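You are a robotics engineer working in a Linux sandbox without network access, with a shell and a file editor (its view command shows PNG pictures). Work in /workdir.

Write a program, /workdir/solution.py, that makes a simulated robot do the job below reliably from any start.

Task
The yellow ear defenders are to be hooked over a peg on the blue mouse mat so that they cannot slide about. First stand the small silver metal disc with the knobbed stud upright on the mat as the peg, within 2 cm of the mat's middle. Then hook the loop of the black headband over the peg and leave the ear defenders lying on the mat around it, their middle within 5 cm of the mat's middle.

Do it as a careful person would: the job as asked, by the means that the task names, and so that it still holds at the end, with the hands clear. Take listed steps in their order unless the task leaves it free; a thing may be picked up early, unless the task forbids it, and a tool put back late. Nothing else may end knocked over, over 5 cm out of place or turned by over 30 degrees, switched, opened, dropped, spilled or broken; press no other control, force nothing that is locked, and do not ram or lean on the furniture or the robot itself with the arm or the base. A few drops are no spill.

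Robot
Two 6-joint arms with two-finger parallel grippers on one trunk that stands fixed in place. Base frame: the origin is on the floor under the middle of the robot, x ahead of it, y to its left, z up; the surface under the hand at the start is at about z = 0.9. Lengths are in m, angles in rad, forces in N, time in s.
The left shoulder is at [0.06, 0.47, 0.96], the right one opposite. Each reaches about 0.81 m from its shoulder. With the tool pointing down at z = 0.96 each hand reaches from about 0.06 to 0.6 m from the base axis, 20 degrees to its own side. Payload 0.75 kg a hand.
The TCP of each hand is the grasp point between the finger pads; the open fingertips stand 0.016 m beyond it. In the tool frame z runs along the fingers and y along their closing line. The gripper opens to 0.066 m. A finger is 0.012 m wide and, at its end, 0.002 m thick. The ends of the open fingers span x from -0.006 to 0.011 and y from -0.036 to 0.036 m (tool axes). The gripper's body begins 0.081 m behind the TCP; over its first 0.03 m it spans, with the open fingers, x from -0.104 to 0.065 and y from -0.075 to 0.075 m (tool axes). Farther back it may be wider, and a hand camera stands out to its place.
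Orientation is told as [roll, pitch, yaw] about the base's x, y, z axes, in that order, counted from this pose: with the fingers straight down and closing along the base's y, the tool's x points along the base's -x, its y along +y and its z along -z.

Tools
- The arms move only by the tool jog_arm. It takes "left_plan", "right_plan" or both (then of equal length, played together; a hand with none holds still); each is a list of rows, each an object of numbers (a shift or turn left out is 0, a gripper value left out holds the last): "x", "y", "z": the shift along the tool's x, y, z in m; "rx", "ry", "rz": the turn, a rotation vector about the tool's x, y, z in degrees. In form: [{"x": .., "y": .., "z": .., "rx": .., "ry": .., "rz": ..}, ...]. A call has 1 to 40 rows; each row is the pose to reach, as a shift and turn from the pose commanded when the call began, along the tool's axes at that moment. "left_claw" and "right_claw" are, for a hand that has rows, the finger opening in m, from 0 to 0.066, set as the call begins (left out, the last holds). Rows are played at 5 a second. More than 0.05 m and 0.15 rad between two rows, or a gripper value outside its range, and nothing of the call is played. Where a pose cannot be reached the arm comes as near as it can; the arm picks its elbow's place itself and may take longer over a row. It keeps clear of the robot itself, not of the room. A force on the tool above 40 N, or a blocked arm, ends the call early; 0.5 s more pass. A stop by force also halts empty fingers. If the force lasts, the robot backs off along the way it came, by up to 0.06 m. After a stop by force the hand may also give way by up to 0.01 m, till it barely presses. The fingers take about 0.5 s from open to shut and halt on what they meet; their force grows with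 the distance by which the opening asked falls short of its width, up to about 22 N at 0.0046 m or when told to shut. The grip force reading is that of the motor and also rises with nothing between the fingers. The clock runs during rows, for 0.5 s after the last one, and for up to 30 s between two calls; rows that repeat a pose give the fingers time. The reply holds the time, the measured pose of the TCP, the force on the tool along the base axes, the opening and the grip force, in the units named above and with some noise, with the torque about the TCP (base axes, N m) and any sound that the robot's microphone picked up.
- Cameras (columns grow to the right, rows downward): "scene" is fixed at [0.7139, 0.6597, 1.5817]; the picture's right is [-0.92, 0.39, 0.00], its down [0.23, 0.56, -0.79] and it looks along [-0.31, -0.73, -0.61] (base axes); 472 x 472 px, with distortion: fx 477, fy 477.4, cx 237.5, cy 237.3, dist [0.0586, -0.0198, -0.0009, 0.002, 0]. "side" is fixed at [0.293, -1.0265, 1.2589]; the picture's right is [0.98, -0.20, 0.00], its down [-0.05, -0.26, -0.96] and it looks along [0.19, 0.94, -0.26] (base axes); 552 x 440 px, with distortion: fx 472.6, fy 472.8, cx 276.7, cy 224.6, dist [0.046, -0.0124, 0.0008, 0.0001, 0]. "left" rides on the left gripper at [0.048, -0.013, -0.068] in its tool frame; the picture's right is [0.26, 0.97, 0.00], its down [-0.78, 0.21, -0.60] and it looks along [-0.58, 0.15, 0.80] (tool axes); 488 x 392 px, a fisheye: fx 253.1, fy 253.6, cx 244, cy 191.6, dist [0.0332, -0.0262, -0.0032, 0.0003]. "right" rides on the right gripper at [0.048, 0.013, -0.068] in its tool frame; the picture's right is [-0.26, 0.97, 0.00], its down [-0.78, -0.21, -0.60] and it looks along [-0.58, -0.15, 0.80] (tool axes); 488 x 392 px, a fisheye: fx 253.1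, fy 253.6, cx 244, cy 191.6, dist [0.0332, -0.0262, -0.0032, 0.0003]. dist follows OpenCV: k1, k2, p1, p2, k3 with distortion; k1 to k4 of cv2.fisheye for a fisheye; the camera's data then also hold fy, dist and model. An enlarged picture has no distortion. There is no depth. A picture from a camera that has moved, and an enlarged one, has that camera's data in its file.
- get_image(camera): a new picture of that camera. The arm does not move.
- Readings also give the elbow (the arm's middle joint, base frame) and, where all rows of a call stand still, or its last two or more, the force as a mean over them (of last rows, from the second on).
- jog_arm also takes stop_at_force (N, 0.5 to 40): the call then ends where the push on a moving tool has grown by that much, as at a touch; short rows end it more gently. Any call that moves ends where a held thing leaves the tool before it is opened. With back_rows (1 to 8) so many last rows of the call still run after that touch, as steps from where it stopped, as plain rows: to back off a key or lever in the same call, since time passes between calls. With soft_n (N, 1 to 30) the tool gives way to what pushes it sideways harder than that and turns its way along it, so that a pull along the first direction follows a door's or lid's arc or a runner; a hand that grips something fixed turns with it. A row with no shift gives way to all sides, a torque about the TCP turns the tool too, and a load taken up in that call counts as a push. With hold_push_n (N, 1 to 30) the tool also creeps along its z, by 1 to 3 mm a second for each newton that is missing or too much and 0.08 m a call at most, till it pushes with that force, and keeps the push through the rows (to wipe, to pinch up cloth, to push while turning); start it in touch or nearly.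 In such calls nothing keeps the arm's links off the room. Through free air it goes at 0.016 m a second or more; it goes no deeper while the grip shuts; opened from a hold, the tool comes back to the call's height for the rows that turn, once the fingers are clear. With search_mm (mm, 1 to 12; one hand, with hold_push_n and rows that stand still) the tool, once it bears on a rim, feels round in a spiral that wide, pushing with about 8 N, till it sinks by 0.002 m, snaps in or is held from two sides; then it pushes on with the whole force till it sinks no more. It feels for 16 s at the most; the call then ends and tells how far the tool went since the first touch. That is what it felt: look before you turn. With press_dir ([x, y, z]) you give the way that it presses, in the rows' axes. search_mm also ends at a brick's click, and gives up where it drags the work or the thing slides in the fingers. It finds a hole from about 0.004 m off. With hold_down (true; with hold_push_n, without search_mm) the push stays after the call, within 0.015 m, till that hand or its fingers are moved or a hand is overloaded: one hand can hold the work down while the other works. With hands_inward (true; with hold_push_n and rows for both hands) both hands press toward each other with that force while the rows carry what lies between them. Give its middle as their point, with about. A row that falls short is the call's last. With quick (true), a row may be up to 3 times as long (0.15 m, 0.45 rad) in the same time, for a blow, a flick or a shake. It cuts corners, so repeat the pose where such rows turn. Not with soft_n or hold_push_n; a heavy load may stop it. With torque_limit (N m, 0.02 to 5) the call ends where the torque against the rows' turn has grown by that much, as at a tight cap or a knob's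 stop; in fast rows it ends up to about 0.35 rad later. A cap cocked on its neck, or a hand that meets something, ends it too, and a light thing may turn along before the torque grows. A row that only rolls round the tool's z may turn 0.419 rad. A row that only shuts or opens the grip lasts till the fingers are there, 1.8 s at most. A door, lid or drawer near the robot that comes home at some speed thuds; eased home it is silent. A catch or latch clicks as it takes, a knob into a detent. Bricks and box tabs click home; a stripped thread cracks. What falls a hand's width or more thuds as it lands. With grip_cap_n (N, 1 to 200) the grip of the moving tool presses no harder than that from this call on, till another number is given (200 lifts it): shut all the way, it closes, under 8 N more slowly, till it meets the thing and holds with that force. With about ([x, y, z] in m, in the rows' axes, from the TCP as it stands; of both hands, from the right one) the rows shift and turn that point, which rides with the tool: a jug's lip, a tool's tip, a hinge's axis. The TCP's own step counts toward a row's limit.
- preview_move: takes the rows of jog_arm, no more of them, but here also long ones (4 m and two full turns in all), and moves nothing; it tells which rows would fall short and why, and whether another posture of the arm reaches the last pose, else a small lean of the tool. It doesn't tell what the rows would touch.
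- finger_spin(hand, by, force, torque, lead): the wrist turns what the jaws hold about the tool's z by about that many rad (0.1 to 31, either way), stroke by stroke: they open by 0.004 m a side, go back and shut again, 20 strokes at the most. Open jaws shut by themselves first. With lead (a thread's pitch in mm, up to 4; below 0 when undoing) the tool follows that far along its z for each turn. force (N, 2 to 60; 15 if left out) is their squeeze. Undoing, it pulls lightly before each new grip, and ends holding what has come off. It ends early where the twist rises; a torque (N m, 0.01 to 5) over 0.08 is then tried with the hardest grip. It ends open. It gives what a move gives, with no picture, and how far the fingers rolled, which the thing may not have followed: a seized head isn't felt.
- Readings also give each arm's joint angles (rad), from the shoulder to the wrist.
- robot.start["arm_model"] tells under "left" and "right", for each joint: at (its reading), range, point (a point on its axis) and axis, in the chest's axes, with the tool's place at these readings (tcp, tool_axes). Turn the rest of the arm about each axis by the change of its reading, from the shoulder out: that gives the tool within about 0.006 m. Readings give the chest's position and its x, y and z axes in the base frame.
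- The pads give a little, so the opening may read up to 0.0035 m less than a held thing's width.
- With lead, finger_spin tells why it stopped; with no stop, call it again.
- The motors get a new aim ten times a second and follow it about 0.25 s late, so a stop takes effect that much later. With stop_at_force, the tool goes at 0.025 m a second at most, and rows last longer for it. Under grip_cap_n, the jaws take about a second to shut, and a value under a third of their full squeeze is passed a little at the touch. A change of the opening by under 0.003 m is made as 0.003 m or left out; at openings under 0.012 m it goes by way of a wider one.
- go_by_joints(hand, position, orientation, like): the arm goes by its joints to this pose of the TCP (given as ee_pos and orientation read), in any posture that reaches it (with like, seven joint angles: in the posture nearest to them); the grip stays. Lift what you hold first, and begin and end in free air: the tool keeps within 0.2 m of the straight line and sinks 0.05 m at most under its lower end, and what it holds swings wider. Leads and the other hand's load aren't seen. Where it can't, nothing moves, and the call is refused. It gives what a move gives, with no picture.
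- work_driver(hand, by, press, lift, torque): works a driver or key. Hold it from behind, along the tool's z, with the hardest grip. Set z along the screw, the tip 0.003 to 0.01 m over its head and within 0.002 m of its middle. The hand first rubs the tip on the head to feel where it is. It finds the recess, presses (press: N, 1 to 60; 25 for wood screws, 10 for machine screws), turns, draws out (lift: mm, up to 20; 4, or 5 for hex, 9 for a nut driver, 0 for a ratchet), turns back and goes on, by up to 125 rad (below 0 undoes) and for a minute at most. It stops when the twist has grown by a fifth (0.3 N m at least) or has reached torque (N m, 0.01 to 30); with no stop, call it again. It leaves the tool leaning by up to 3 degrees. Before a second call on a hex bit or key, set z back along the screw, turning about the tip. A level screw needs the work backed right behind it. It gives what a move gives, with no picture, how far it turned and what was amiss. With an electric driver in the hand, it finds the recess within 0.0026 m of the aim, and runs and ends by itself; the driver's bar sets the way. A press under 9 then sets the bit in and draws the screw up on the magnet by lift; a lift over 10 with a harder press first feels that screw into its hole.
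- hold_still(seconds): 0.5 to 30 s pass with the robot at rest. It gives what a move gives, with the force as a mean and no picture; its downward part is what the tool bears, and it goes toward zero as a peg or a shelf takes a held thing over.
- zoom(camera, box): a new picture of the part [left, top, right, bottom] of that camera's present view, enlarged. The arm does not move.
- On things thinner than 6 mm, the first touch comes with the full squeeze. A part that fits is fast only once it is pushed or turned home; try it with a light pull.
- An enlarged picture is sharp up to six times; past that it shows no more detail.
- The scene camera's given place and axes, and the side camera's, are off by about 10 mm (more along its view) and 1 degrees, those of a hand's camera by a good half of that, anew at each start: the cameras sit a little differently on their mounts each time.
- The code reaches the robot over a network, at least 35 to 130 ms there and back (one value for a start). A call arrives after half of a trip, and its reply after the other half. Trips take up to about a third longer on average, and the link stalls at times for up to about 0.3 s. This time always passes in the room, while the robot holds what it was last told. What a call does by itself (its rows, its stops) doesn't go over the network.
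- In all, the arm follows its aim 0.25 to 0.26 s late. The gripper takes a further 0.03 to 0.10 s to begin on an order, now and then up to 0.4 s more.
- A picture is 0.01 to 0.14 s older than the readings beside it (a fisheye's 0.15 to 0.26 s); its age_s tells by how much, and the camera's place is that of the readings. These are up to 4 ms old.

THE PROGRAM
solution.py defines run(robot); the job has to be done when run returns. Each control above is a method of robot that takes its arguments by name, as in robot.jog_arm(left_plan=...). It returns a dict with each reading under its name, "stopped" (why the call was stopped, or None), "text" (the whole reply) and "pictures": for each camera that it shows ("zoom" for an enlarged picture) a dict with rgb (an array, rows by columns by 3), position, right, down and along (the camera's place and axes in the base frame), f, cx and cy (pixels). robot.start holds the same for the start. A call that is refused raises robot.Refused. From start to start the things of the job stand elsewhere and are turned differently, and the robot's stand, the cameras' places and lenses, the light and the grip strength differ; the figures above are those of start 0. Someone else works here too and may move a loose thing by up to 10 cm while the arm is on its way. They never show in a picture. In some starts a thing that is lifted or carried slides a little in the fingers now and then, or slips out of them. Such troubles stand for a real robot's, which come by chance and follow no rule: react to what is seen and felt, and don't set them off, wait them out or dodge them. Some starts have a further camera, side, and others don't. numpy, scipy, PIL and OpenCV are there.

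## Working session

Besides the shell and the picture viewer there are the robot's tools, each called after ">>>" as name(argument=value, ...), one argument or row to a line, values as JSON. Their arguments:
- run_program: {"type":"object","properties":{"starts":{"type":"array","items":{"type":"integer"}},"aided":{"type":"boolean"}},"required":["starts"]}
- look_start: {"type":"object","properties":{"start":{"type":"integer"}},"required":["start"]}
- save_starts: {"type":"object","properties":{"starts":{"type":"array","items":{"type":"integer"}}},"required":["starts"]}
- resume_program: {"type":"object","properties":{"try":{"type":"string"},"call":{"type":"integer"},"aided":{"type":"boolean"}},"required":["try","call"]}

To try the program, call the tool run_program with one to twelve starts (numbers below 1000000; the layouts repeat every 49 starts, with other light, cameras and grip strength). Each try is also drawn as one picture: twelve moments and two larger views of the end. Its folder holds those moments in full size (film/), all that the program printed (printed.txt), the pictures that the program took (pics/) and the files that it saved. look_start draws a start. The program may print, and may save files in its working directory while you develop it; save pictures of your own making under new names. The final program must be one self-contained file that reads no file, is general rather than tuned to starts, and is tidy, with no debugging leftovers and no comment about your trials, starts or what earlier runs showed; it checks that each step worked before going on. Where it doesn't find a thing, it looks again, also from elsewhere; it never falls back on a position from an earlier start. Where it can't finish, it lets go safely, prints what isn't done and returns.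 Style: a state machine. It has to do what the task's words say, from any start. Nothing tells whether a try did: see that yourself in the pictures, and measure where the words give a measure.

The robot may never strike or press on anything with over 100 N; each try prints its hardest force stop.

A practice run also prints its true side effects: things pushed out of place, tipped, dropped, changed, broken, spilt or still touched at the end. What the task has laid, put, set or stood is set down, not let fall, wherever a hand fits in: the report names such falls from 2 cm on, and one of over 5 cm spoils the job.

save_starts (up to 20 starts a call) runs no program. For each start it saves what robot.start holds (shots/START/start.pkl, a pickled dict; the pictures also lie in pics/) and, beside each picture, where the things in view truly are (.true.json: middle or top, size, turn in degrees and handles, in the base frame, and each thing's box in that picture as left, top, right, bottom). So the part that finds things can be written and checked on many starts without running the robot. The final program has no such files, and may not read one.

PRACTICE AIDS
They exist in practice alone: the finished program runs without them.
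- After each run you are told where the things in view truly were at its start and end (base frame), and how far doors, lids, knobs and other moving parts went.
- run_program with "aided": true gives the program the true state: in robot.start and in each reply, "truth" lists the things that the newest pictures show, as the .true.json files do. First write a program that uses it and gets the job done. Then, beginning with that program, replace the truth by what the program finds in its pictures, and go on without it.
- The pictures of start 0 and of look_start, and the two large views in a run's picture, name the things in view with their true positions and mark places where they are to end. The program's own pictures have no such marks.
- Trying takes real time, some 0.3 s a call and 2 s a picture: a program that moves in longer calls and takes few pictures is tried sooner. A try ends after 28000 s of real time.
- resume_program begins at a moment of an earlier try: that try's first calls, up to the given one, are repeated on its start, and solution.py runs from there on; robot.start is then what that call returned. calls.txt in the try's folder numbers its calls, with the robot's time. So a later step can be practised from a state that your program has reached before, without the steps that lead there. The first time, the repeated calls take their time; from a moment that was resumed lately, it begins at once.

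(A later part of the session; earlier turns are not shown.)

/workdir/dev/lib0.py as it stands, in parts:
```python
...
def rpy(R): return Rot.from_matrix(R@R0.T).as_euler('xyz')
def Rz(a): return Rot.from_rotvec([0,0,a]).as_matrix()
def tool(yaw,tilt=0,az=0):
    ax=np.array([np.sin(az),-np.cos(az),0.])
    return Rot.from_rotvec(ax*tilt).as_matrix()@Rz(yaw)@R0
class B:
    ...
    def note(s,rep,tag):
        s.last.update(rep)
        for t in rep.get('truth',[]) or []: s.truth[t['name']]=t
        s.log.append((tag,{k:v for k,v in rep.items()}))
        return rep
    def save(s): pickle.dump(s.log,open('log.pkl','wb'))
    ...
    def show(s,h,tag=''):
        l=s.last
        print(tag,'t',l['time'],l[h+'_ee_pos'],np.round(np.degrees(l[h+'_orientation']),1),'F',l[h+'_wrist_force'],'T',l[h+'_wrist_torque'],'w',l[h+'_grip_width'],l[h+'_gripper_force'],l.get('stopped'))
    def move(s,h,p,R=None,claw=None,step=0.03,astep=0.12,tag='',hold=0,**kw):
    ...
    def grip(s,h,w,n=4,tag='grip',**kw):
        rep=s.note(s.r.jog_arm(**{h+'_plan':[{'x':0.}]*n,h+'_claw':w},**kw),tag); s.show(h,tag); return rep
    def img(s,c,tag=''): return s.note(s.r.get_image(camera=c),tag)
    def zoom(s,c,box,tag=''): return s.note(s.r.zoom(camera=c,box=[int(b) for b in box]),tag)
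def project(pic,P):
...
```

>>> run_program(
  starts=[3],
  aided=true,
)

```text
start 3: the program ran to its end; ended at 23 s after 17 calls; force stops 0; side effects: none; picture: runs/003_start3/film.png
truly, at the start (base frame, m): pull-off dolly middle [0.261, 0.202, 0.922], turned -140.0 degrees; mouse mat middle [0.378, -0.056, 0.902], turned -11.0 degrees; ear defenders middle [0.476, 0.328, 0.941], turned 93.0 degrees; gravel cup middle [0.45, 0.553, 0.955], turned 0.0 degrees; analyser bench front third drawer middle [0.419, -0.14, 0.768], slid to 0.0 (shut 0.0, open 0.38); analyser bench front second drawer middle [0.419, 0.54, 0.768], slid to 0.0 (shut 0.0, open 0.38)
truly, at the end (base frame, m): pull-off dolly middle [0.261, 0.202, 0.922], turned -140.0 degrees; mouse mat middle [0.378, -0.056, 0.902], turned -11.0 degrees; ear defenders middle [0.461, 0.237, 0.941], turned 87.0 degrees; gravel cup middle [0.45, 0.553, 0.955], turned 0.0 degrees; analyser bench front third drawer middle [0.419, -0.14, 0.768], slid to 0.0 (shut 0.0, open 0.38); analyser bench front second drawer middle [0.419, 0.54, 0.768], slid to 0.0 (shut 0.0, open 0.38)
truly, parts that move: analyser bench front third drawer slides from 0 (shut) to 380 (open) mm: 0 at the start, 0 to 0 on the way, 0 at the end; analyser bench front second drawer slides from 0 (shut) to 380 (open) mm: 0 at the start, 0 to 0 on the way, 0 at the end
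 'left hand would fall short': 'row 1, 2 (row 1: the arm is stretched; short by 0.032 m and 0.0 rad; no clear posture reaches the last pose from here)', 'truth': [{'name': 'pull-off dolly', 'centre': [0.261, 0.202, 0.922], 'size': [0.05, 0.05, 0.044], 'yaw': -140.0, 'tilt': 0, 'foot_top_z': [0.9, 0.944]}, {'name': 'mouse mat', 'centre': [0.378, -0.056, 0.902], 'size': [0.3, 0.2, 0.004], 'yaw': -11.0, 'tilt': 0, 'foot_top_z': [0.9, 0.904]}, {'name': 'ear defenders', 'centre': [0.461, 0.237, 0.941], 'size': [0.126, 0.191, 0.082], 'yaw': 87.0, 'tilt': 0, 'foot_top_z': [0.9, 0.982], 'handles': [[0.372, 0.241, 0.917]]}, {'name': 'analyser bench front third drawer', 'centre': [0.419, -0.14, 0.768], 'handles': [[0.218, -0.14, 0.799]], 'moves': 'slides', 'axis': [-1.0, 0.0, 0.0], 'now': 0.0, 'shut_open': [0.0, 0.38]}, {'name': 'gravel cup', 'centre': [0.45, 0.553, 0.955], 'size': [0.09, 0.09, 0.11], 'yaw': 0.0, 'tilt': 0, 'foot_top_z': [0.9, 1.01]}], 'pictures': {}}
time: 21.8
left_ee_pos: [0.3978, 0.2985, 1.0946]
left_orientation: [0.003, 0.014, -0.004]
left_wrist_force: [-12.4, 5.6, -9.4]
left_wrist_torque: [-0.2, -0.29, 0.02]
left_grip_width: 0.066
left_gripper_force: 0.0
left_joint angles: [0.468, 0.084, 0.0, 1.353, 0.002, 1.719, 0.464]
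left_elbow: [0.1349, 0.432, 1.2539]
right_ee_pos: [0.2862, -0.0489, 1.0944]
right_orientation: [-0.012, 0.002, 0.0]
right_wrist_force: [0.0, -0.6, -0.1]
right_wrist_torque: [-0.01, 0.06, 0.0]
right_grip_width: 0.066
right_gripper_force: 0.0
right_joint angles: [1.08, 0.506, 0.0, 0.723, -0.003, 1.923, 1.077]
right_elbow: [0.153, -0.296, 1.193]
chest position: [0.0, 0.0, 0.9601]
chest axes: [[1.0, 0.0, 0.0], [0.0, 1.0, 0.0], [0.0, 0.0, 1.0]]
time: 22.9
left_ee_pos: [0.3988, 0.299, 1.0951]
left_orientation: [0.004, 0.012, -0.003]
left_wrist_force: [-13.2, 6.2, -9.9]
left_mean force: [-13.31, 5.92, -9.38]
left_wrist_torque: [-0.18, -0.35, 0.04]
left_grip_width: 0.066
left_gripper_force: 0.1
left_joint angles: [0.466, 0.086, 0.0, 1.349, 0.002, 1.721, 0.463]
left_elbow: [0.136, 0.4319, 1.254]
right_ee_pos: [0.2862, -0.0489, 1.0944]
right_orientation: [-0.012, 0.002, 0.0]
right_wrist_force: [0.3, -0.3, -0.4]
right_mean force: [-0.07, -0.73, -0.16]
right_wrist_torque: [-0.01, 0.04, 0.04]
right_grip_width: 0.066
right_gripper_force: 0.0
right_joint angles: [1.08, 0.506, 0.0, 0.723, -0.003, 1.923, 1.077]
right_elbow: [0.153, -0.296, 1.193]
chest position: [0.0, 0.0, 0.9601]
chest axes: [[1.0, 0.0, 0.0], [0.0, 1.0, 0.0], [0.0, 0.0, 1.0]]
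```

```bash
cd /workdir; ls -R runs/003_start3 | head -80; cut -c1-260 runs/003_start3/printed.txt | head -75; cat runs/003_start3/calls.txt | cut -c1-200
```

```text
runs/003_start3:
calls.txt
film
film.png
log.pkl
pics
printed.txt
solution.py

runs/003_start3/film:
00_0s.png
01_0s.png
02_7s.png
03_7s.png
04_7s.png
05_15s.png
06_15s.png
07_20s.png
08_20s.png
09_20s.png
10_23s.png
11_23s.png

runs/003_start3/pics:
000_left.json
000_left.png
000_right.json
000_right.png
000_scene.json
000_scene.png
000_side.json
000_side.png
001_zoom.json
001_zoom.png
002_zoom.json
002_zoom.png
003_zoom.json
003_zoom.png
004_zoom.json
004_zoom.png
dict_keys(['stopped', 'text', 'time', 'left_ee_pos', 'left_orientation', 'left_wrist_force', 'left_wrist_torque', 'left_grip_width', 'left_gripper_force', 'left_joint angles', 'left_elbow', 'right_ee_pos', 'right_orientation', 'right_wrist_force', 'right_wrist
[{'name': 'pull-off dolly', 'centre': [0.261, 0.202, 0.922], 'size': [0.05, 0.05, 0.044], 'yaw': -140.0, 'tilt': 0, 'foot_top_z': [0.9, 0.944]}, {'name': 'mouse mat', 'centre': [0.378, -0.056, 0.902], 'size': [0.3, 0.2, 0.004], 'yaw': -11.0, 'tilt': 0, 'foot_t
{'position': array([0.9445, 0.1781, 1.6188]), 'right': array([-0.145 ,  0.9894,  0.    ]), 'down': array([ 0.6739,  0.0988, -0.7322]), 'along': array([-0.7245, -0.1062, -0.6811]), 'f': 1718.4, 'cx': -232.8, 'cy': -190.7, 'age_s': 0.096, 'rgb': (472, 472, 3)}
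{'position': array([0.9445, 0.1781, 1.6188]), 'right': array([-0.145 ,  0.9894,  0.    ]), 'down': array([ 0.6739,  0.0988, -0.7322]), 'along': array([-0.7245, -0.1062, -0.6811]), 'f': 3413.3, 'cx': -191.6, 'cy': 56.0, 'age_s': 0.073, 'rgb': (472, 472, 3)}
{'position': array([0.3318, 0.9311, 1.2731]), 'right': array([-0.9997,  0.0225,  0.    ]), 'down': array([ 0.006 ,  0.2685, -0.9633]), 'along': array([-0.0216, -0.963 , -0.2685]), 'f': 1885.1, 'cx': 721.3, 'cy': -225.8, 'age_s': 0.1, 'rgb': (443, 552, 3)}
{'position': array([0.3318, 0.9311, 1.2731]), 'right': array([-0.9997,  0.0225,  0.    ]), 'down': array([ 0.006 ,  0.2685, -0.9633]), 'along': array([-0.0216, -0.963 , -0.2685]), 'f': 3763.7, 'cx': 20.1, 'cy': -447.1, 'age_s': 0.087, 'rgb': (443, 552, 3)}
6.36 times; it has an f, cx and cy of its own
 t 1.7 [0.4523, 0.3281, 1.063] [0.  0.3 0.1] F [-13.8, 4.2, -5.7] T [0.26, 0.38, 0.06] w 0.066 0.2 None
time: 1.7
left_ee_pos: [0.4523, 0.3281, 1.063]
left_orientation: [0.0, 0.005, 0.001]
left_wrist_force: [-13.8, 4.2, -5.7]
left_wrist_torque: [0.26, 0.38, 0.06]
left_grip_width: 0.066
left_gripper_force: 0.2
left_joint angles: [0.346, 0.204, 0.0, 1.297, 0.002, 1.648, 0.346]
left_elbow: [0.1721, 0.43, 1.2419]
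right_ee_pos: [0.2866, -0.0494, 1.0945]
right_orientation: [-0.012, 0.002, -0.002]
right_wrist_force: [1.7, 0.5, 0.3]
right_wrist_torque: [-0.11, 0.13, 0.03]
right_grip_width: 0.066
right_gripper_force: 0.0
right_joint angles: [1.079, 0.506, 0.0, 0.723, -0.003, 1.925, 1.077]
right_elbow: [0.153, -0.296, 1.193]
left joints allow a turn about the tool's z of: [3.316, -2.618]
chest position: [0.0, 0.0, 0.9601]
chest axes: [[1.0, 0.0, 0.0], [0.0, 1.0, 0.0], [0.0, 0.0, 1.0]] dict_keys([]) 2.172114610671997
 t 2.5 [0.457, 0.328, 1.0613] [-0.1 -0.1  0.1] F [-16.1, 4.7, -5.5] T [0.03, 0.42, 0.03] w 0.066 0.0 None
 t 4.5 [0.4761, 0.3278, 1.0413] [  0.   -0.2 -44.9] F [-11.5, 2.8, -2.6] T [0.21, 0.36, 0.02] w 0.066 0.0 None
 t 6.5 [0.4769, 0.3282, 1.0411] [  0.3   0.  -90.1] F [-6.1, 1.5, 0.3] T [0.15, 0.3, 0.02] w 0.066 0.0 None
 t 8.5 [0.4771, 0.3283, 1.0413] [   0.     0.  -134.6] F [-1.3, 0.7, 1.3] T [0.2, 0.42, 0.02] w 0.066 0.1 None
 t 14.6 [0.4773, 0.3279, 1.0403] [ 0.   0.1 44.2] F [4.7, -1.6, 4.0] T [0.13, 0.39, -0.02] w 0.066 0.0 None
 t 17.0 [0.2638, 0.2008, 1.0354] [1.3 0.4 0.7] F [8.8, -11.9, 4.1] T [0.28, 0.16, 0.01] w 0.066 0.0 None
 t 18.2 [0.2605, 0.2011, 0.9797] [-0.9 -0.8  0.1] F [2.5, -3.9, 4.2] T [0.28, 0.14, 0.01] w 0.066 0.0 None
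 t 19.2 [0.2316, 0.2022, 0.9638] [ 1.1  0.7 -0.5] F [8.0, -11.7, 1.1] T [0.35, 0.19, -0.04] w 0.066 0.1 None
 t 20.4 [0.2566, 0.2029, 1.0375] [-0.1  0.  -0.1] F [-0.3, -1.0, -7.7] T [-0.27, -0.2, 0.03] w 0.066 0.0 None
{'stopped': None, 'text': 'left hand would fall short: row 1, 2 (row 1: the arm is stretched; short by 0.032 m and 0.0 rad; no clear posture reaches the last pose from here)', 'left hand would fall short': 'row 1, 2 (row 1: the arm is stretched; short by 0.032
time: 21.8
left_ee_pos: [0.3978, 0.2985, 1.0946]
left_orientation: [0.003, 0.014, -0.004]
left_wrist_force: [-12.4, 5.6, -9.4]
left_wrist_torque: [-0.2, -0.29, 0.02]
left_grip_width: 0.066
left_gripper_force: 0.0
left_joint angles: [0.468, 0.084, 0.0, 1.353, 0.002, 1.719, 0.464]
left_elbow: [0.1349, 0.432, 1.2539]
right_ee_pos: [0.2862, -0.0489, 1.0944]
right_orientation: [-0.012, 0.002, 0.0]
right_wrist_force: [0.0, -0.6, -0.1]
right_wrist_torque: [-0.01, 0.06, 0.0]
right_grip_width: 0.066
right_gripper_force: 0.0
right_joint angles: [1.08, 0.506, 0.0, 0.723, -0.003, 1.923, 1.077]
right_elbow: [0.153, -0.296, 1.193]
chest position: [0.0, 0.0, 0.9601]
chest axes: [[1.0, 0.0, 0.0], [0.0, 1.0, 0.0], [0.0, 0.0, 1.0]]
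time: 22.9
left_ee_pos: [0.3988, 0.299, 1.0951]
left_orientation: [0.004, 0.012, -0.003]
left_wrist_force: [-13.2, 6.2, -9.9]
left_mean force: [-13.31, 5.92, -9.38]
left_wrist_torque: [-0.18, -0.35, 0.04]
left_grip_width: 0.066
left_gripper_force: 0.1
left_joint angles: [0.466, 0.086, 0.0, 1.349, 0.002, 1.721, 0.463]
left_elbow: [0.136, 0.4319, 1.254]
right_ee_pos: [0.2862, -0.0489, 1.0944]
right_orientation: [-0.012, 0.002, 0.0]
right_wrist_force: [0.3, -0.3, -0.4]
right_mean force: [-0.07, -0.73, -0.16]
right_wrist_torque: [-0.01, 0.04, 0.04]
right_grip_width: 0.066
right_gripper_force: 0.0
right_joint angles: [1.08, 0.506, 0.0, 0.723, -0.003, 1.923, 1.077]
1 0.1 s zoom
2 0.2 s zoom
3 0.3 s zoom
4 0.5 s zoom
5 1.7 s jog_arm
6 2.5 s jog_arm
7 4.5 s jog_arm
8 6.5 s jog_arm
9 8.5 s jog_arm
10 14.6 s jog_arm
11 17.0 s jog_arm
12 18.2 s jog_arm
13 19.2 s jog_arm
14 20.4 s jog_arm
15 20.5 s preview_move
16 21.8 s go_by_joints
17 22.9 s hold_still
```

View /workdir/runs/003_start3/film.png

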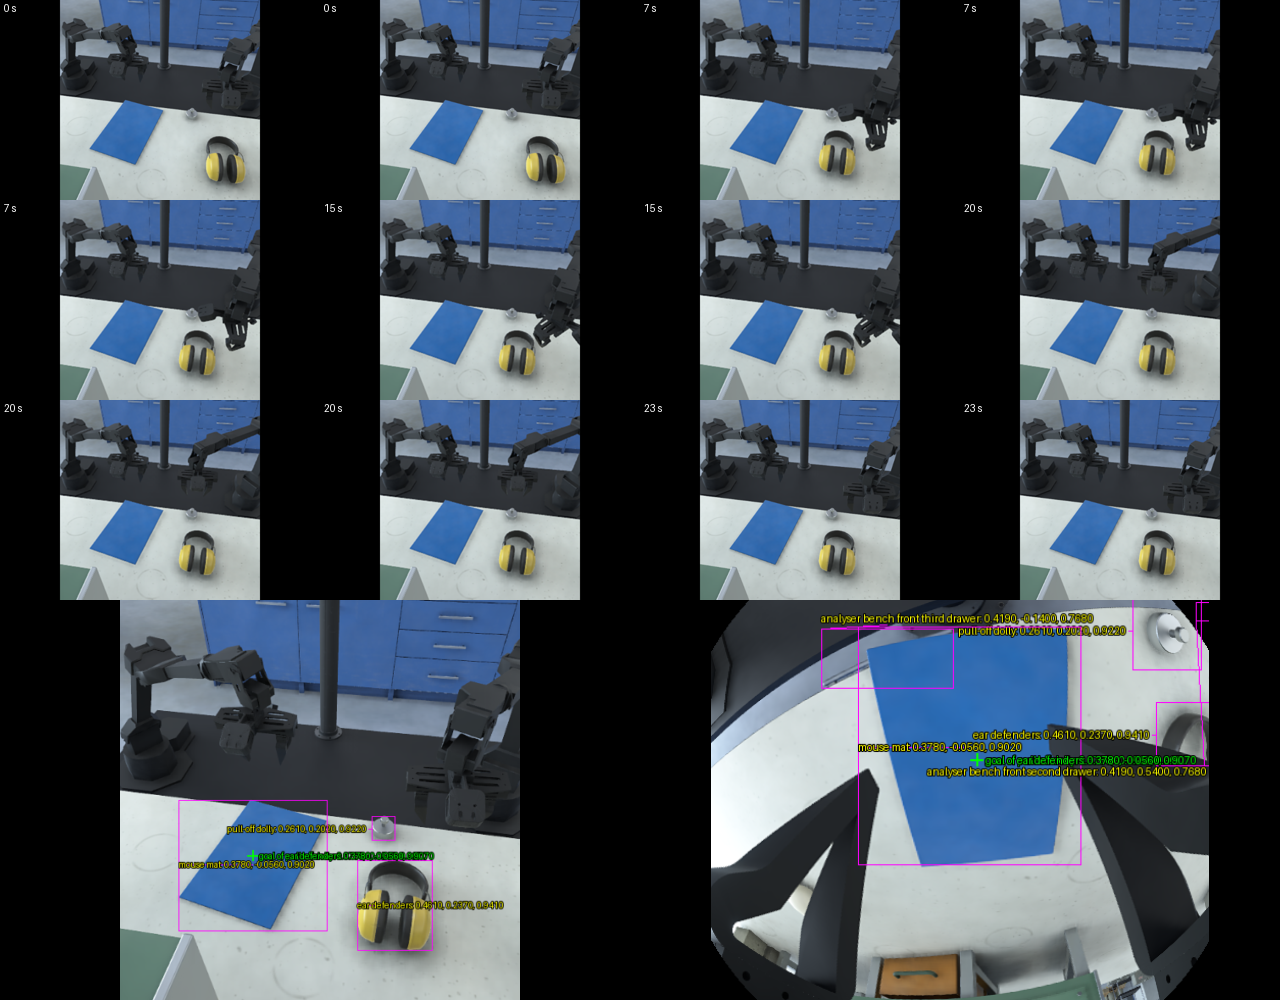

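```bash
cd /workdir; cat > dev/tile.py <<'E'
import sys,cv2,numpy as np
def tile(ims,cols,out,size=None,labels=None):
    if size is None: size=(max(i.shape[1] for i in ims),max(i.shape[0] for i in ims))
    cs=[]
    for k,i in enumerate(ims):
        if i.ndim==2: i=cv2.cvtColor(i,cv2.COLOR_GRAY2BGR)
        s=min(size[0]/i.shape[1],size[1]/i.shape[0]); 
        if abs(s-1)>1e-6: i=cv2.resize(i,(int(i.shape[1]*s),int(i.shape[0]*s)),interpolation=cv2.INTER_AREA if s<1 else cv2.INTER_CUBIC)
        c=np.zeros((size[1],size[0],3),np.uint8); c[:i.shape[0],:i.shape[1]]=i
        if labels: cv2.putText(c,str(labels[k]),(3,14),0,0.45,(0,0,255),1)
        cs.append(c)
    while len(cs)%cols: cs.append(cs[0]*0)
    cv2.imwrite(out,np.vstack([np.hstack(cs[r:r+cols]) for r in range(0,len(cs),cols)]))
if __name__=='__main__':
    cols=int(sys.argv[1]); w=int(sys.argv[2]); fs=sys.argv[3:]
    ims=[cv2.imread(f) for f in fs]
    h=int(w*max(i.shape[0]/i.shape[1] for i in ims))
    tile(ims,cols,'/workdir/pics/t.png',(w,h),[f.split('/')[-1][:-4] for f in fs])
E
python3 dev/tile.py 4 450 runs/003_start3/pics/*zoom.png
```

```text
(no output)
```

View /workdir/pics/t.png

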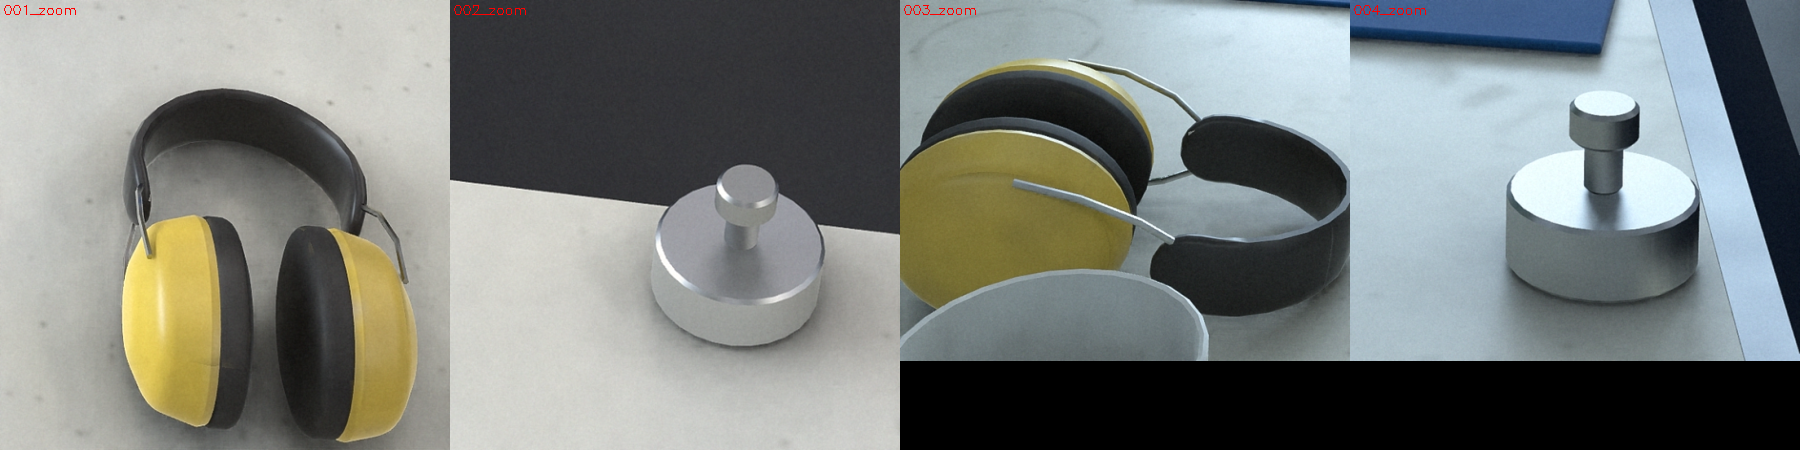

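```bash
cd /workdir && cat > dev/e2.py <<'E'
def ear(b):
    e=b.truth['ear defenders']; return np.array(e['centre']),np.radians(e['yaw']),e
def zo(b,cam,P,r=0.13):
    pic=b.r.start['pictures'][cam]; u=project(pic,P)[0]; w=r*pic['f']/np.linalg.norm(P-pic['position'])
    H,W=pic['rgb'].shape[:2]; a=W/H
    x0=np.clip(u[0]-w*a,0,W-2*w*a); y0=np.clip(u[1]-w,0,H-2*w)
    return b.zoom(cam,[x0,y0,x0+2*w*a,y0+2*w])
def wrap(a): return (a+np.pi)%(2*np.pi)-np.pi
def run(robot):
    b=B(robot); h='left'
    c,yaw,e=ear(b)
    zo(b,'scene',c); zo(b,'side',c)
    b.move(h,c+[0,0,0.12],tool(0)); b.img(h)
    c,yaw,e=ear(b)
    for y in (-135,-90,-45,0,45,90):
        R=tool(np.radians(y))
        b.move(h,c+[0,0,0.085]+R[:,0]*0.01,R,hold=1); b.img(h)
    for ang in (0,45,90):
        c,yaw,e=ear(b); a=np.radians(ang)
        loc=np.array([0,0.04,0])+0.05*np.array([np.sin(a),np.cos(a),0])
        p=c+Rz(yaw)@loc; p[2]=0.922
        ty=yaw-a
        ty=min((wrap(ty),wrap(ty+np.pi)),key=lambda t:abs(t+0.6))
        b.move(h,p+[0,0,0.10],tool(ty),claw=0.04)
        b.move(h,p+[0,0,0.05],tool(ty)); b.img(h)
        b.move(h,p+[0,0,0.003],tool(ty),step=0.01); b.move(h,p,tool(ty)); b.img(h)
        print('before',ear(b)[2])
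        b.grip(h,0.0,6); print('gripped',ear(b)[2]); zo(b,'side',c)
        for dz in (0.02,0.05,0.09):
            b.move(h,p+[0,0,dz],tool(ty),step=0.01,hold=2); print('lift',ear(b)[2])
        zo(b,'side',c+[0,0,0.04]); b.img(h)
        b.move(h,p+[0.04,0,0.09],tool(ty),step=0.02,hold=2); b.move(h,p+[0.0,0,0.09],tool(ty),step=0.02,hold=8); print('moved',ear(b)[2])
        b.move(h,p+[0,0,0.002],tool(ty),step=0.01,hold=2); print('down',ear(b)[2])
        b.grip(h,0.04); print('open',ear(b)[2])
        b.move(h,p+[0,0,0.10],tool(ty))
    b.save()
E
cat dev/lib0.py dev/e2.py > solution.py
```

```text
(no output)
```

>>> run_program(
  starts=[4],
  aided=true,
)

```text
start 4: the program ran to its end; ended at 94 s after 70 calls; force stops 0; side effects: none; picture: runs/004_start4/film.png
truly, at the start (base frame, m): pull-off dolly middle [0.31, -0.04, 0.922], turned -57.0 degrees; mouse mat middle [0.534, -0.229, 0.902], turned -159.0 degrees; ear defenders middle [0.358, 0.203, 0.941], turned 15.0 degrees; analyser bench front third drawer middle [0.469, -0.19, 0.768], slid to 0.0 (shut 0.0, open 0.38)
truly, at the end (base frame, m): pull-off dolly middle [0.31, -0.04, 0.922], turned -57.0 degrees; mouse mat middle [0.534, -0.229, 0.902], turned -159.0 degrees; ear defenders middle [0.362, 0.205, 0.941], turned 3.0 degrees; gravel cup middle [0.5, 0.431, 0.955], turned 0.0 degrees; analyser bench front second drawer middle [0.469, 0.49, 0.768], slid to 0.0 (shut 0.0, open 0.38); analyser bench front third drawer middle [0.469, -0.19, 0.768], slid to 0.0 (shut 0.0, open 0.38)
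truly, parts that move: analyser bench front third drawer slides from 0 (shut) to 380 (open) mm: 0 at the start, 0 to 0 on the way, 0 at the end; analyser bench front second drawer slides from 0 (shut) to 380 (open) mm: 0 at the start, 0 to 0 on the way, 0 at the end
name': 'ear defenders', 'centre': [0.367, 0.194, 0.941], 'size': [0.126, 0.191, 0.082], 'yaw': 10.0, 'tilt': 0, 'foot_top_z': [0.9, 0.982], 'handles': [[0.353, 0.283, 0.917]]}
grip t 78.0 [0.4081, 0.2415, 0.9202] [  0.1   0.2 -80.2] F [0.2, -0.6, 3.5] T [0.04, -0.01, -0.04] w 0.0087 20.2 None
gripped {'name': 'ear defenders', 'centre': [0.358, 0.203, 0.941], 'size': [0.126, 0.191, 0.082], 'yaw': -1.0, 'tilt': 0, 'foot_top_z': [0.9, 0.982], 'handles': [[0.358, 0.292, 0.917]]}
 t 79.8 [0.4064, 0.244, 0.9298] [ -1.3   1.5 -80. ] F [-6.1, 3.4, -7.7] T [-0.06, -0.33, -0.06] w 0.0084 19.9 None
lift {'name': 'ear defenders', 'centre': [0.357, 0.201, 0.945], 'size': [0.126, 0.191, 0.082], 'yaw': 2.0, 'tilt': 5, 'foot_top_z': [0.895, 0.996], 'handles': [[0.355, 0.293, 0.928]]}
 t 81.9 [0.41, 0.2426, 0.9649] [ -0.7   0.8 -79.6] F [-1.1, -0.3, -10.0] T [0.0, -0.42, 0.01] w 0.0087 19.9 None
lift {'name': 'ear defenders', 'centre': [0.362, 0.196, 0.971], 'size': [0.126, 0.191, 0.082], 'yaw': 3.0, 'tilt': 13, 'foot_top_z': [0.906, 1.036], 'handles': [[0.357, 0.289, 0.967]]}
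 t 83.9 [0.4091, 0.2424, 1.0109] [ -0.2  -0.2 -79.9] F [-0.6, 0.9, -10.7] T [0.07, -0.43, -0.02] w 0.0087 19.9 None
lift {'name': 'ear defenders', 'centre': [0.361, 0.196, 1.018], 'size': [0.126, 0.191, 0.082], 'yaw': 3.0, 'tilt': 13, 'foot_top_z': [0.953, 1.082], 'handles': [[0.356, 0.288, 1.012]]}
 t 85.9 [0.4464, 0.2421, 1.0301] [  1.3  -1.5 -80. ] F [-17.7, 9.9, -10.4] T [0.03, -0.38, 0.06] w 0.0087 19.9 None
 t 88.8 [0.4143, 0.2429, 0.9991] [ -0.7   1.  -80.3] F [16.0, -10.0, 1.7] T [0.24, 0.24, -0.02] w 0.0087 20.8 None
moved {'name': 'ear defenders', 'centre': [0.365, 0.196, 1.005], 'size': [0.126, 0.191, 0.082], 'yaw': 2.0, 'tilt': 14, 'foot_top_z': [0.939, 1.071], 'handles': [[0.362, 0.289, 1.003]]}
 t 91.5 [0.4094, 0.2399, 0.9407] [  1.5  -1.3 -79.8] F [5.9, -2.1, 6.1] T [0.23, 0.29, -0.01] w 0.0084 19.9 None
down {'name': 'ear defenders', 'centre': [0.361, 0.194, 0.95], 'size': [0.126, 0.191, 0.082], 'yaw': 3.0, 'tilt': 10, 'foot_top_z': [0.891, 1.01], 'handles': [[0.357, 0.287, 0.942]]}
grip t 93.1 [0.409, 0.2398, 0.9403] [  1.4  -1.4 -79.8] F [0.5, -1.1, 4.7] T [0.14, 0.05, 0.0] w 0.0395 0.0 None
open {'name': 'ear defenders', 'centre': [0.362, 0.205, 0.941], 'size': [0.126, 0.191, 0.082], 'yaw': 3.0, 'tilt': 0, 'foot_top_z': [0.9, 0.982], 'handles': [[0.357, 0.294, 0.917]]}
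 t 94.3 [0.4088, 0.241, 1.0042] [ -1.5   1.3 -80.2] F [-1.0, -1.2, -8.3] T [-0.11, -0.22, 0.03] w 0.0395 0.2 None
```

```bash
cd /workdir; sed -e "s/{'name': 'ear defenders', //; s/'size': \[[^]]*\], //; s/'foot_top_z': \[[^]]*\], //" runs/004_start4/printed.txt | sed -n 8,52p; ls runs/004_start4/pics/*png | xargs -n1 basename | tr '\n' ' '; python3 dev/tile.py 5 390 $(ls runs/004_start4/pics/*png | tail -n +5 | head -n 20)
```

```text
 t 22.4 [0.3463, 0.2275, 1.0154] [ 1.   0.7 14.7] F [12.8, -12.1, 4.3] T [0.21, 0.24, 0.01] w 0.04 0.1 None
 t 23.4 [0.343, 0.2319, 0.9726] [-0.1 -0.2 14. ] F [12.1, -9.9, 1.7] T [0.08, 0.26, 0.04] w 0.04 0.1 None
 t 25.3 [0.3445, 0.2308, 0.9359] [-1.5 -1.1 14. ] F [1.4, -1.8, 5.8] T [0.28, 0.19, 0.05] w 0.04 0.0 None
 t 26.2 [0.3439, 0.2316, 0.9211] [ 0.1  0.1 14. ] F [0.0, -1.4, 5.0] T [0.25, 0.25, 0.01] w 0.04 0.0 None
before 'centre': [0.365, 0.144, 0.941], 'yaw': 14.0, 'tilt': 0, 'handles': [[0.343, 0.231, 0.917]]}
grip t 28.6 [0.3448, 0.2318, 0.9201] [-0.1  0.2 14.1] F [3.0, -3.5, 7.2] T [-0.1, 0.19, -0.04] w 0.0115 20.2 None
gripped 'centre': [0.364, 0.148, 0.941], 'yaw': 14.0, 'tilt': 0, 'handles': [[0.342, 0.236, 0.917]]}
 t 30.4 [0.3411, 0.2337, 0.9304] [ 1.5  1.1 14.1] F [-1.2, 2.0, -7.6] T [-0.38, -0.3, 0.08] w 0.0104 19.9 None
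lift 'centre': [0.361, 0.149, 0.944], 'yaw': 14.0, 'tilt': 4, 'handles': [[0.339, 0.238, 0.927]]}
 t 32.5 [0.342, 0.2332, 0.9658] [ 1.1  0.7 13.7] F [0.1, 0.9, -11.6] T [-0.02, -0.09, 0.01] w 0.0095 19.3 None
lift 'centre': [0.365, 0.146, 0.962], 'yaw': 16.0, 'tilt': 16, 'handles': [[0.34, 0.236, 0.964]]}
 t 34.6 [0.3413, 0.2298, 1.0143] [-0.3 -0.1 14.1] F [-1.8, 1.7, -9.7] T [0.02, -0.08, -0.02] w 0.0109 19.9 None
lift 'centre': [0.365, 0.143, 1.0], 'yaw': 16.0, 'tilt': 20, 'handles': [[0.341, 0.233, 1.007]]}
 t 36.5 [0.3805, 0.2321, 1.0225] [-1.4 -1.  13.9] F [-14.1, 9.3, -9.1] T [0.05, -0.18, 0.06] w 0.0104 19.9 None
 t 39.2 [0.3494, 0.2311, 1.0047] [ 1.2  0.9 14. ] F [13.7, -10.5, 1.0] T [0.39, 0.33, -0.02] w 0.0104 19.8 None
moved 'centre': [0.373, 0.145, 0.988], 'yaw': 16.0, 'tilt': 21, 'handles': [[0.348, 0.234, 0.998]]}
 t 42.0 [0.3456, 0.2291, 0.9403] [-2.1 -1.5 14.2] F [2.6, -1.1, 7.9] T [0.05, 0.17, -0.04] w 0.0098 19.5 None
down 'centre': [0.367, 0.143, 0.946], 'yaw': 14.0, 'tilt': 7, 'handles': [[0.345, 0.232, 0.933]]}
grip t 43.7 [0.3443, 0.2293, 0.9387] [-1.9 -1.4 14.2] F [2.7, -0.9, 5.7] T [0.19, 0.22, -0.04] w 0.0398 0.1 None
open 'centre': [0.365, 0.15, 0.941], 'yaw': 14.0, 'tilt': 0, 'handles': [[0.343, 0.237, 0.917]]}
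 t 45.0 [0.3421, 0.2308, 1.0037] [ 1.9  1.3 14. ] F [-0.6, 1.0, -8.4] T [-0.18, -0.13, -0.05] w 0.0398 0.0 None
 t 47.0 [0.3779, 0.2323, 1.0351] [ -0.2  -1.7 -30.8] F [-12.9, 9.3, -7.0] T [-0.03, -0.08, 0.06] w 0.0398 0.1 None
 t 48.3 [0.384, 0.2298, 0.9784] [ -0.1  -0.8 -31.4] F [1.7, -1.9, 6.2] T [0.14, 0.24, 0.01] w 0.0398 0.1 None
 t 50.3 [0.381, 0.232, 0.9249] [ -0.1   0.  -31.1] F [2.5, -2.7, 6.2] T [0.15, 0.25, 0.0] w 0.0398 0.1 None
 t 51.3 [0.3819, 0.2314, 0.9218] [ -0.1   0.  -31.1] F [1.7, -2.1, 6.2] T [0.16, 0.25, 0.05] w 0.0398 0.0 None
before 'centre': [0.365, 0.15, 0.941], 'yaw': 14.0, 'tilt': 0, 'handles': [[0.343, 0.237, 0.917]]}
grip t 53.6 [0.3818, 0.2315, 0.9214] [ -0.1   0.1 -30.5] F [-1.6, 1.4, 4.9] T [-0.36, 0.0, -0.04] w 0.0101 20.4 None
gripped 'centre': [0.366, 0.155, 0.941], 'yaw': 12.0, 'tilt': 0, 'handles': [[0.346, 0.243, 0.917]]}
 t 55.4 [0.3784, 0.2346, 0.9276] [  0.2   2.1 -30.7] F [-2.6, 2.3, -8.0] T [-0.32, -0.2, 0.11] w 0.0098 19.8 None
lift 'centre': [0.363, 0.157, 0.943], 'yaw': 13.0, 'tilt': 3, 'handles': [[0.343, 0.246, 0.925]]}
 t 57.4 [0.3804, 0.2328, 0.9649] [  0.2   0.9 -31.5] F [-0.7, 1.0, -12.2] T [0.07, -0.29, 0.05] w 0.009 19.4 None
lift 'centre': [0.364, 0.152, 0.96], 'yaw': 11.0, 'tilt': 17, 'handles': [[0.345, 0.243, 0.962]]}
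 t 59.4 [0.3818, 0.2305, 1.007] [  0.1  -0.4 -31.5] F [-0.2, 1.0, 0.3] T [0.01, 0.11, -0.05] w 0.0 15.5 stopped in row 5 (left hand): the held thing left the tool; the commanded pose is now the measured one
lift 'centre': [0.358, 0.178, 0.941], 'yaw': 12.0, 'tilt': 0, 'handles': [[0.338, 0.266, 0.917]]}
 t 61.2 [0.4191, 0.2332, 1.0139] [  0.   -0.3 -31.1] F [-15.8, 9.2, -7.1] T [-0.1, -0.31, 0.05] w 0.0 15.6 None
 t 63.8 [0.386, 0.2302, 1.0023] [  0.1   1.2 -31. ] F [13.6, -9.0, 3.8] T [0.17, 0.13, -0.06] w 0.0 16.0 None
moved 'centre': [0.358, 0.178, 0.941], 'yaw': 12.0, 'tilt': 0, 'handles': [[0.338, 0.266, 0.917]]}
 t 66.5 [0.382, 0.2298, 0.9385] [ -0.2  -1.7 -31.1] F [2.4, -0.4, 7.4] T [0.22, 0.24, -0.04] w 0.0 16.3 None
down 'centre': [0.358, 0.178, 0.941], 'yaw': 12.0, 'tilt': 0, 'handles': [[0.339, 0.266, 0.917]]}
grip t 68.2 [0.3812, 0.2297, 0.9366] [ -0.3  -1.7 -31. ] F [2.6, -3.6, 5.3] T [0.2, 0.26, 0.02] w 0.04 0.0 None
open 'centre': [0.367, 0.194, 0.941], 'yaw': 10.0, 'tilt': 0, 'handles': [[0.353, 0.283, 0.917]]}
 t 69.4 [0.3794, 0.2328, 1.0049] [  0.2   2.1 -31. ] F [-0.6, 1.5, -8.2] T [-0.2, -0.15, -0.02] w 0.04 0.1 None
 t 71.7 [0.4077, 0.2413, 1.0364] [  1.2  -1.  -79.9] F [-15.2, 8.3, -7.6] T [-0.06, -0.23, 0.05] w 0.04 0.1 None
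 t 72.9 [0.413, 0.2414, 0.9778] [  0.5  -0.6 -80.1] F [2.1, -2.4, 6.1] T [0.23, 0.16, 0.01] w 0.04 0.1 None
 t 75.0 [0.4086, 0.2438, 0.9236] [ -0.2  -0.1 -80.1] F [3.7, -0.9, 6.1] T [0.15, 0.26, -0.01] w 0.04 0.1 None
000_left.png 000_right.png 000_scene.png 000_side.png 001_zoom.png 002_zoom.png 004_left.png 007_left.png 009_left.png 011_left.png 014_left.png 016_left.png 019_left.png 022_left.png 026_left.png 028_zoom.png 033_zoom.png 034_left.png 045_left.png 048_left.png 051_zoom.png 056_zoom.png 057_left.png 067_left.png 070_left.png 073_zoom.png 078_zoom.png 079_left.png 
```

View /workdir/pics/t.png

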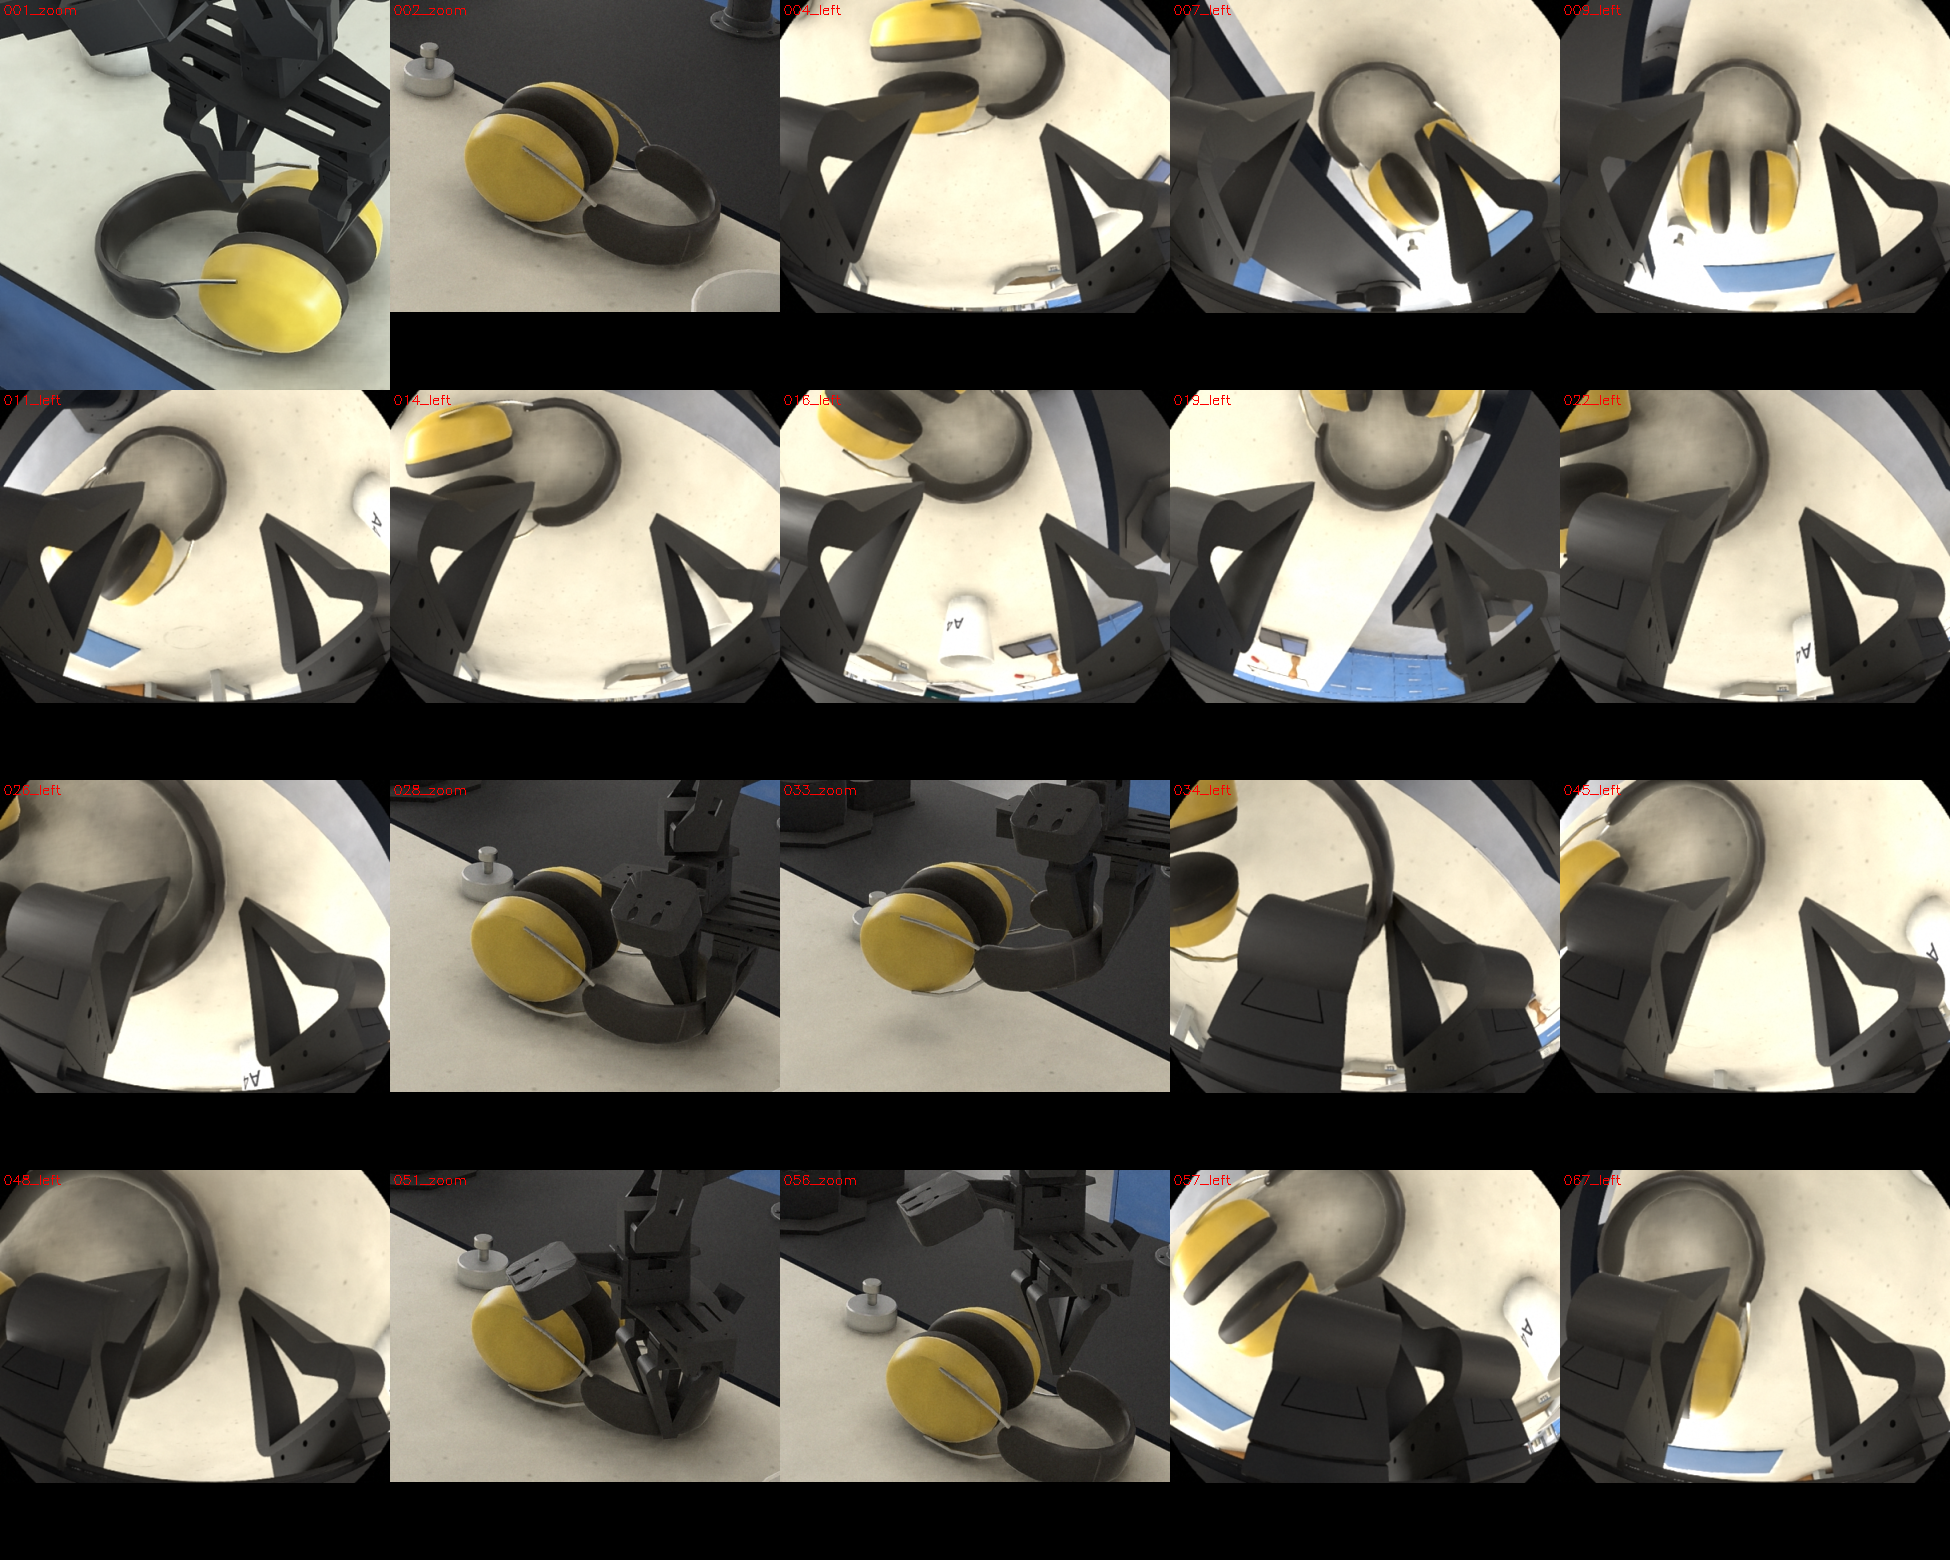

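```bash
cd /workdir && cat > dev/e3.py <<'E'
def run(robot):
    b=B(robot)
    m=np.array(b.truth['mouse mat']['centre']); d=np.array(b.truth['pull-off dolly']['centre'])
    rng=np.random.default_rng(1)
    def go(h,p,R,tag):
        r=b.note(robot.go_by_joints(hand=h,position=list(map(float,p)),orientation=list(map(float,rpy(R)))),('go',h,np.array(p),R)); b.show(h,tag)
        b.note(robot.hold_still(seconds=0.5),'hold'); b.img(h,tag)
    b.move('left',[0.3,0.4,1.15],tool(0))
    for h,S in (('right',np.array([0.06,-0.47])),('left',np.array([0.06,0.47]))):
        az=np.arctan2(*(m[:2]-S)[::-1]); r=np.linalg.norm(m[:2]-S)
        for k,(dr,z,yaw,tilt) in enumerate([(-0.12,1.06,0,0),(-0.12,1.02,0,0),(-0.12,1.1,0,0),(-0.12,1.06,0,20),(-0.15,1.04,0,35),(-0.06,1.06,40,15),(-0.06,1.06,-40,15),(-0.04,1.06,90,15),(-0.04,1.06,-90,15),(-0.2,1.06,0,10)]):
            p=np.r_[S+min(r+dr,0.52+0.15*np.radians(tilt))*np.array([np.cos(az),np.sin(az)]),z]
            try: go(h,p,tool(az+np.radians(yaw),np.radians(tilt),az),h+str(k))
            except robot.Refused as x: print(x)
        for w in (0.05,0.03,0.012,0.0,0.066):
            b.grip(h,w); b.img(h,'open')
        b.move(h,[0.3,np.sign(S[1])*0.4,1.15],tool(0))
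    b.save()
E
cat dev/lib0.py dev/e3.py > solution.py
python3 - <<'E'
import pickle,numpy as np,cv2,sys
sys.path.insert(0,'dev'); from tile import tile
out=[]
for h in ('left','right'):
    S=[pickle.load(open(f'shots/{i}/start.pkl','rb'))['pictures'][h] for i in range(40)]
    print([(s['rgb'].shape[:2],s['f'],s['cx'],s['cy']) for s in S[:12]])
    for i in (5,):
        s=S[i]; out.append(cv2.resize(np.clip((s['rgb'][:,:,::-1]/255.)**0.5*255,0,255).astype(np.uint8),None,fx=2,fy=2))
tile(out,2,'pics/t.png')
E
```

```text
[((392, 488), 253.1, 244.0, 191.6), ((392, 488), 253.1, 244.0, 191.6), ((392, 488), 253.1, 244.0, 191.6), ((392, 488), 253.1, 244.0, 191.6), ((392, 488), 253.1, 244.0, 191.6), ((392, 488), 253.1, 244.0, 191.6), ((392, 488), 253.1, 244.0, 191.6), ((392, 488), 253.1, 244.0, 191.6), ((392, 488), 253.1, 244.0, 191.6), ((392, 488), 253.1, 244.0, 191.6), ((392, 488), 253.1, 244.0, 191.6), ((392, 488), 253.1, 244.0, 191.6)]
[((392, 488), 253.1, 244.0, 191.6), ((392, 488), 253.1, 244.0, 191.6), ((392, 488), 253.1, 244.0, 191.6), ((392, 488), 253.1, 244.0, 191.6), ((392, 488), 253.1, 244.0, 191.6), ((392, 488), 253.1, 244.0, 191.6), ((392, 488), 253.1, 244.0, 191.6), ((392, 488), 253.1, 244.0, 191.6), ((392, 488), 253.1, 244.0, 191.6), ((392, 488), 253.1, 244.0, 191.6), ((392, 488), 253.1, 244.0, 191.6), ((392, 488), 253.1, 244.0, 191.6)]
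```

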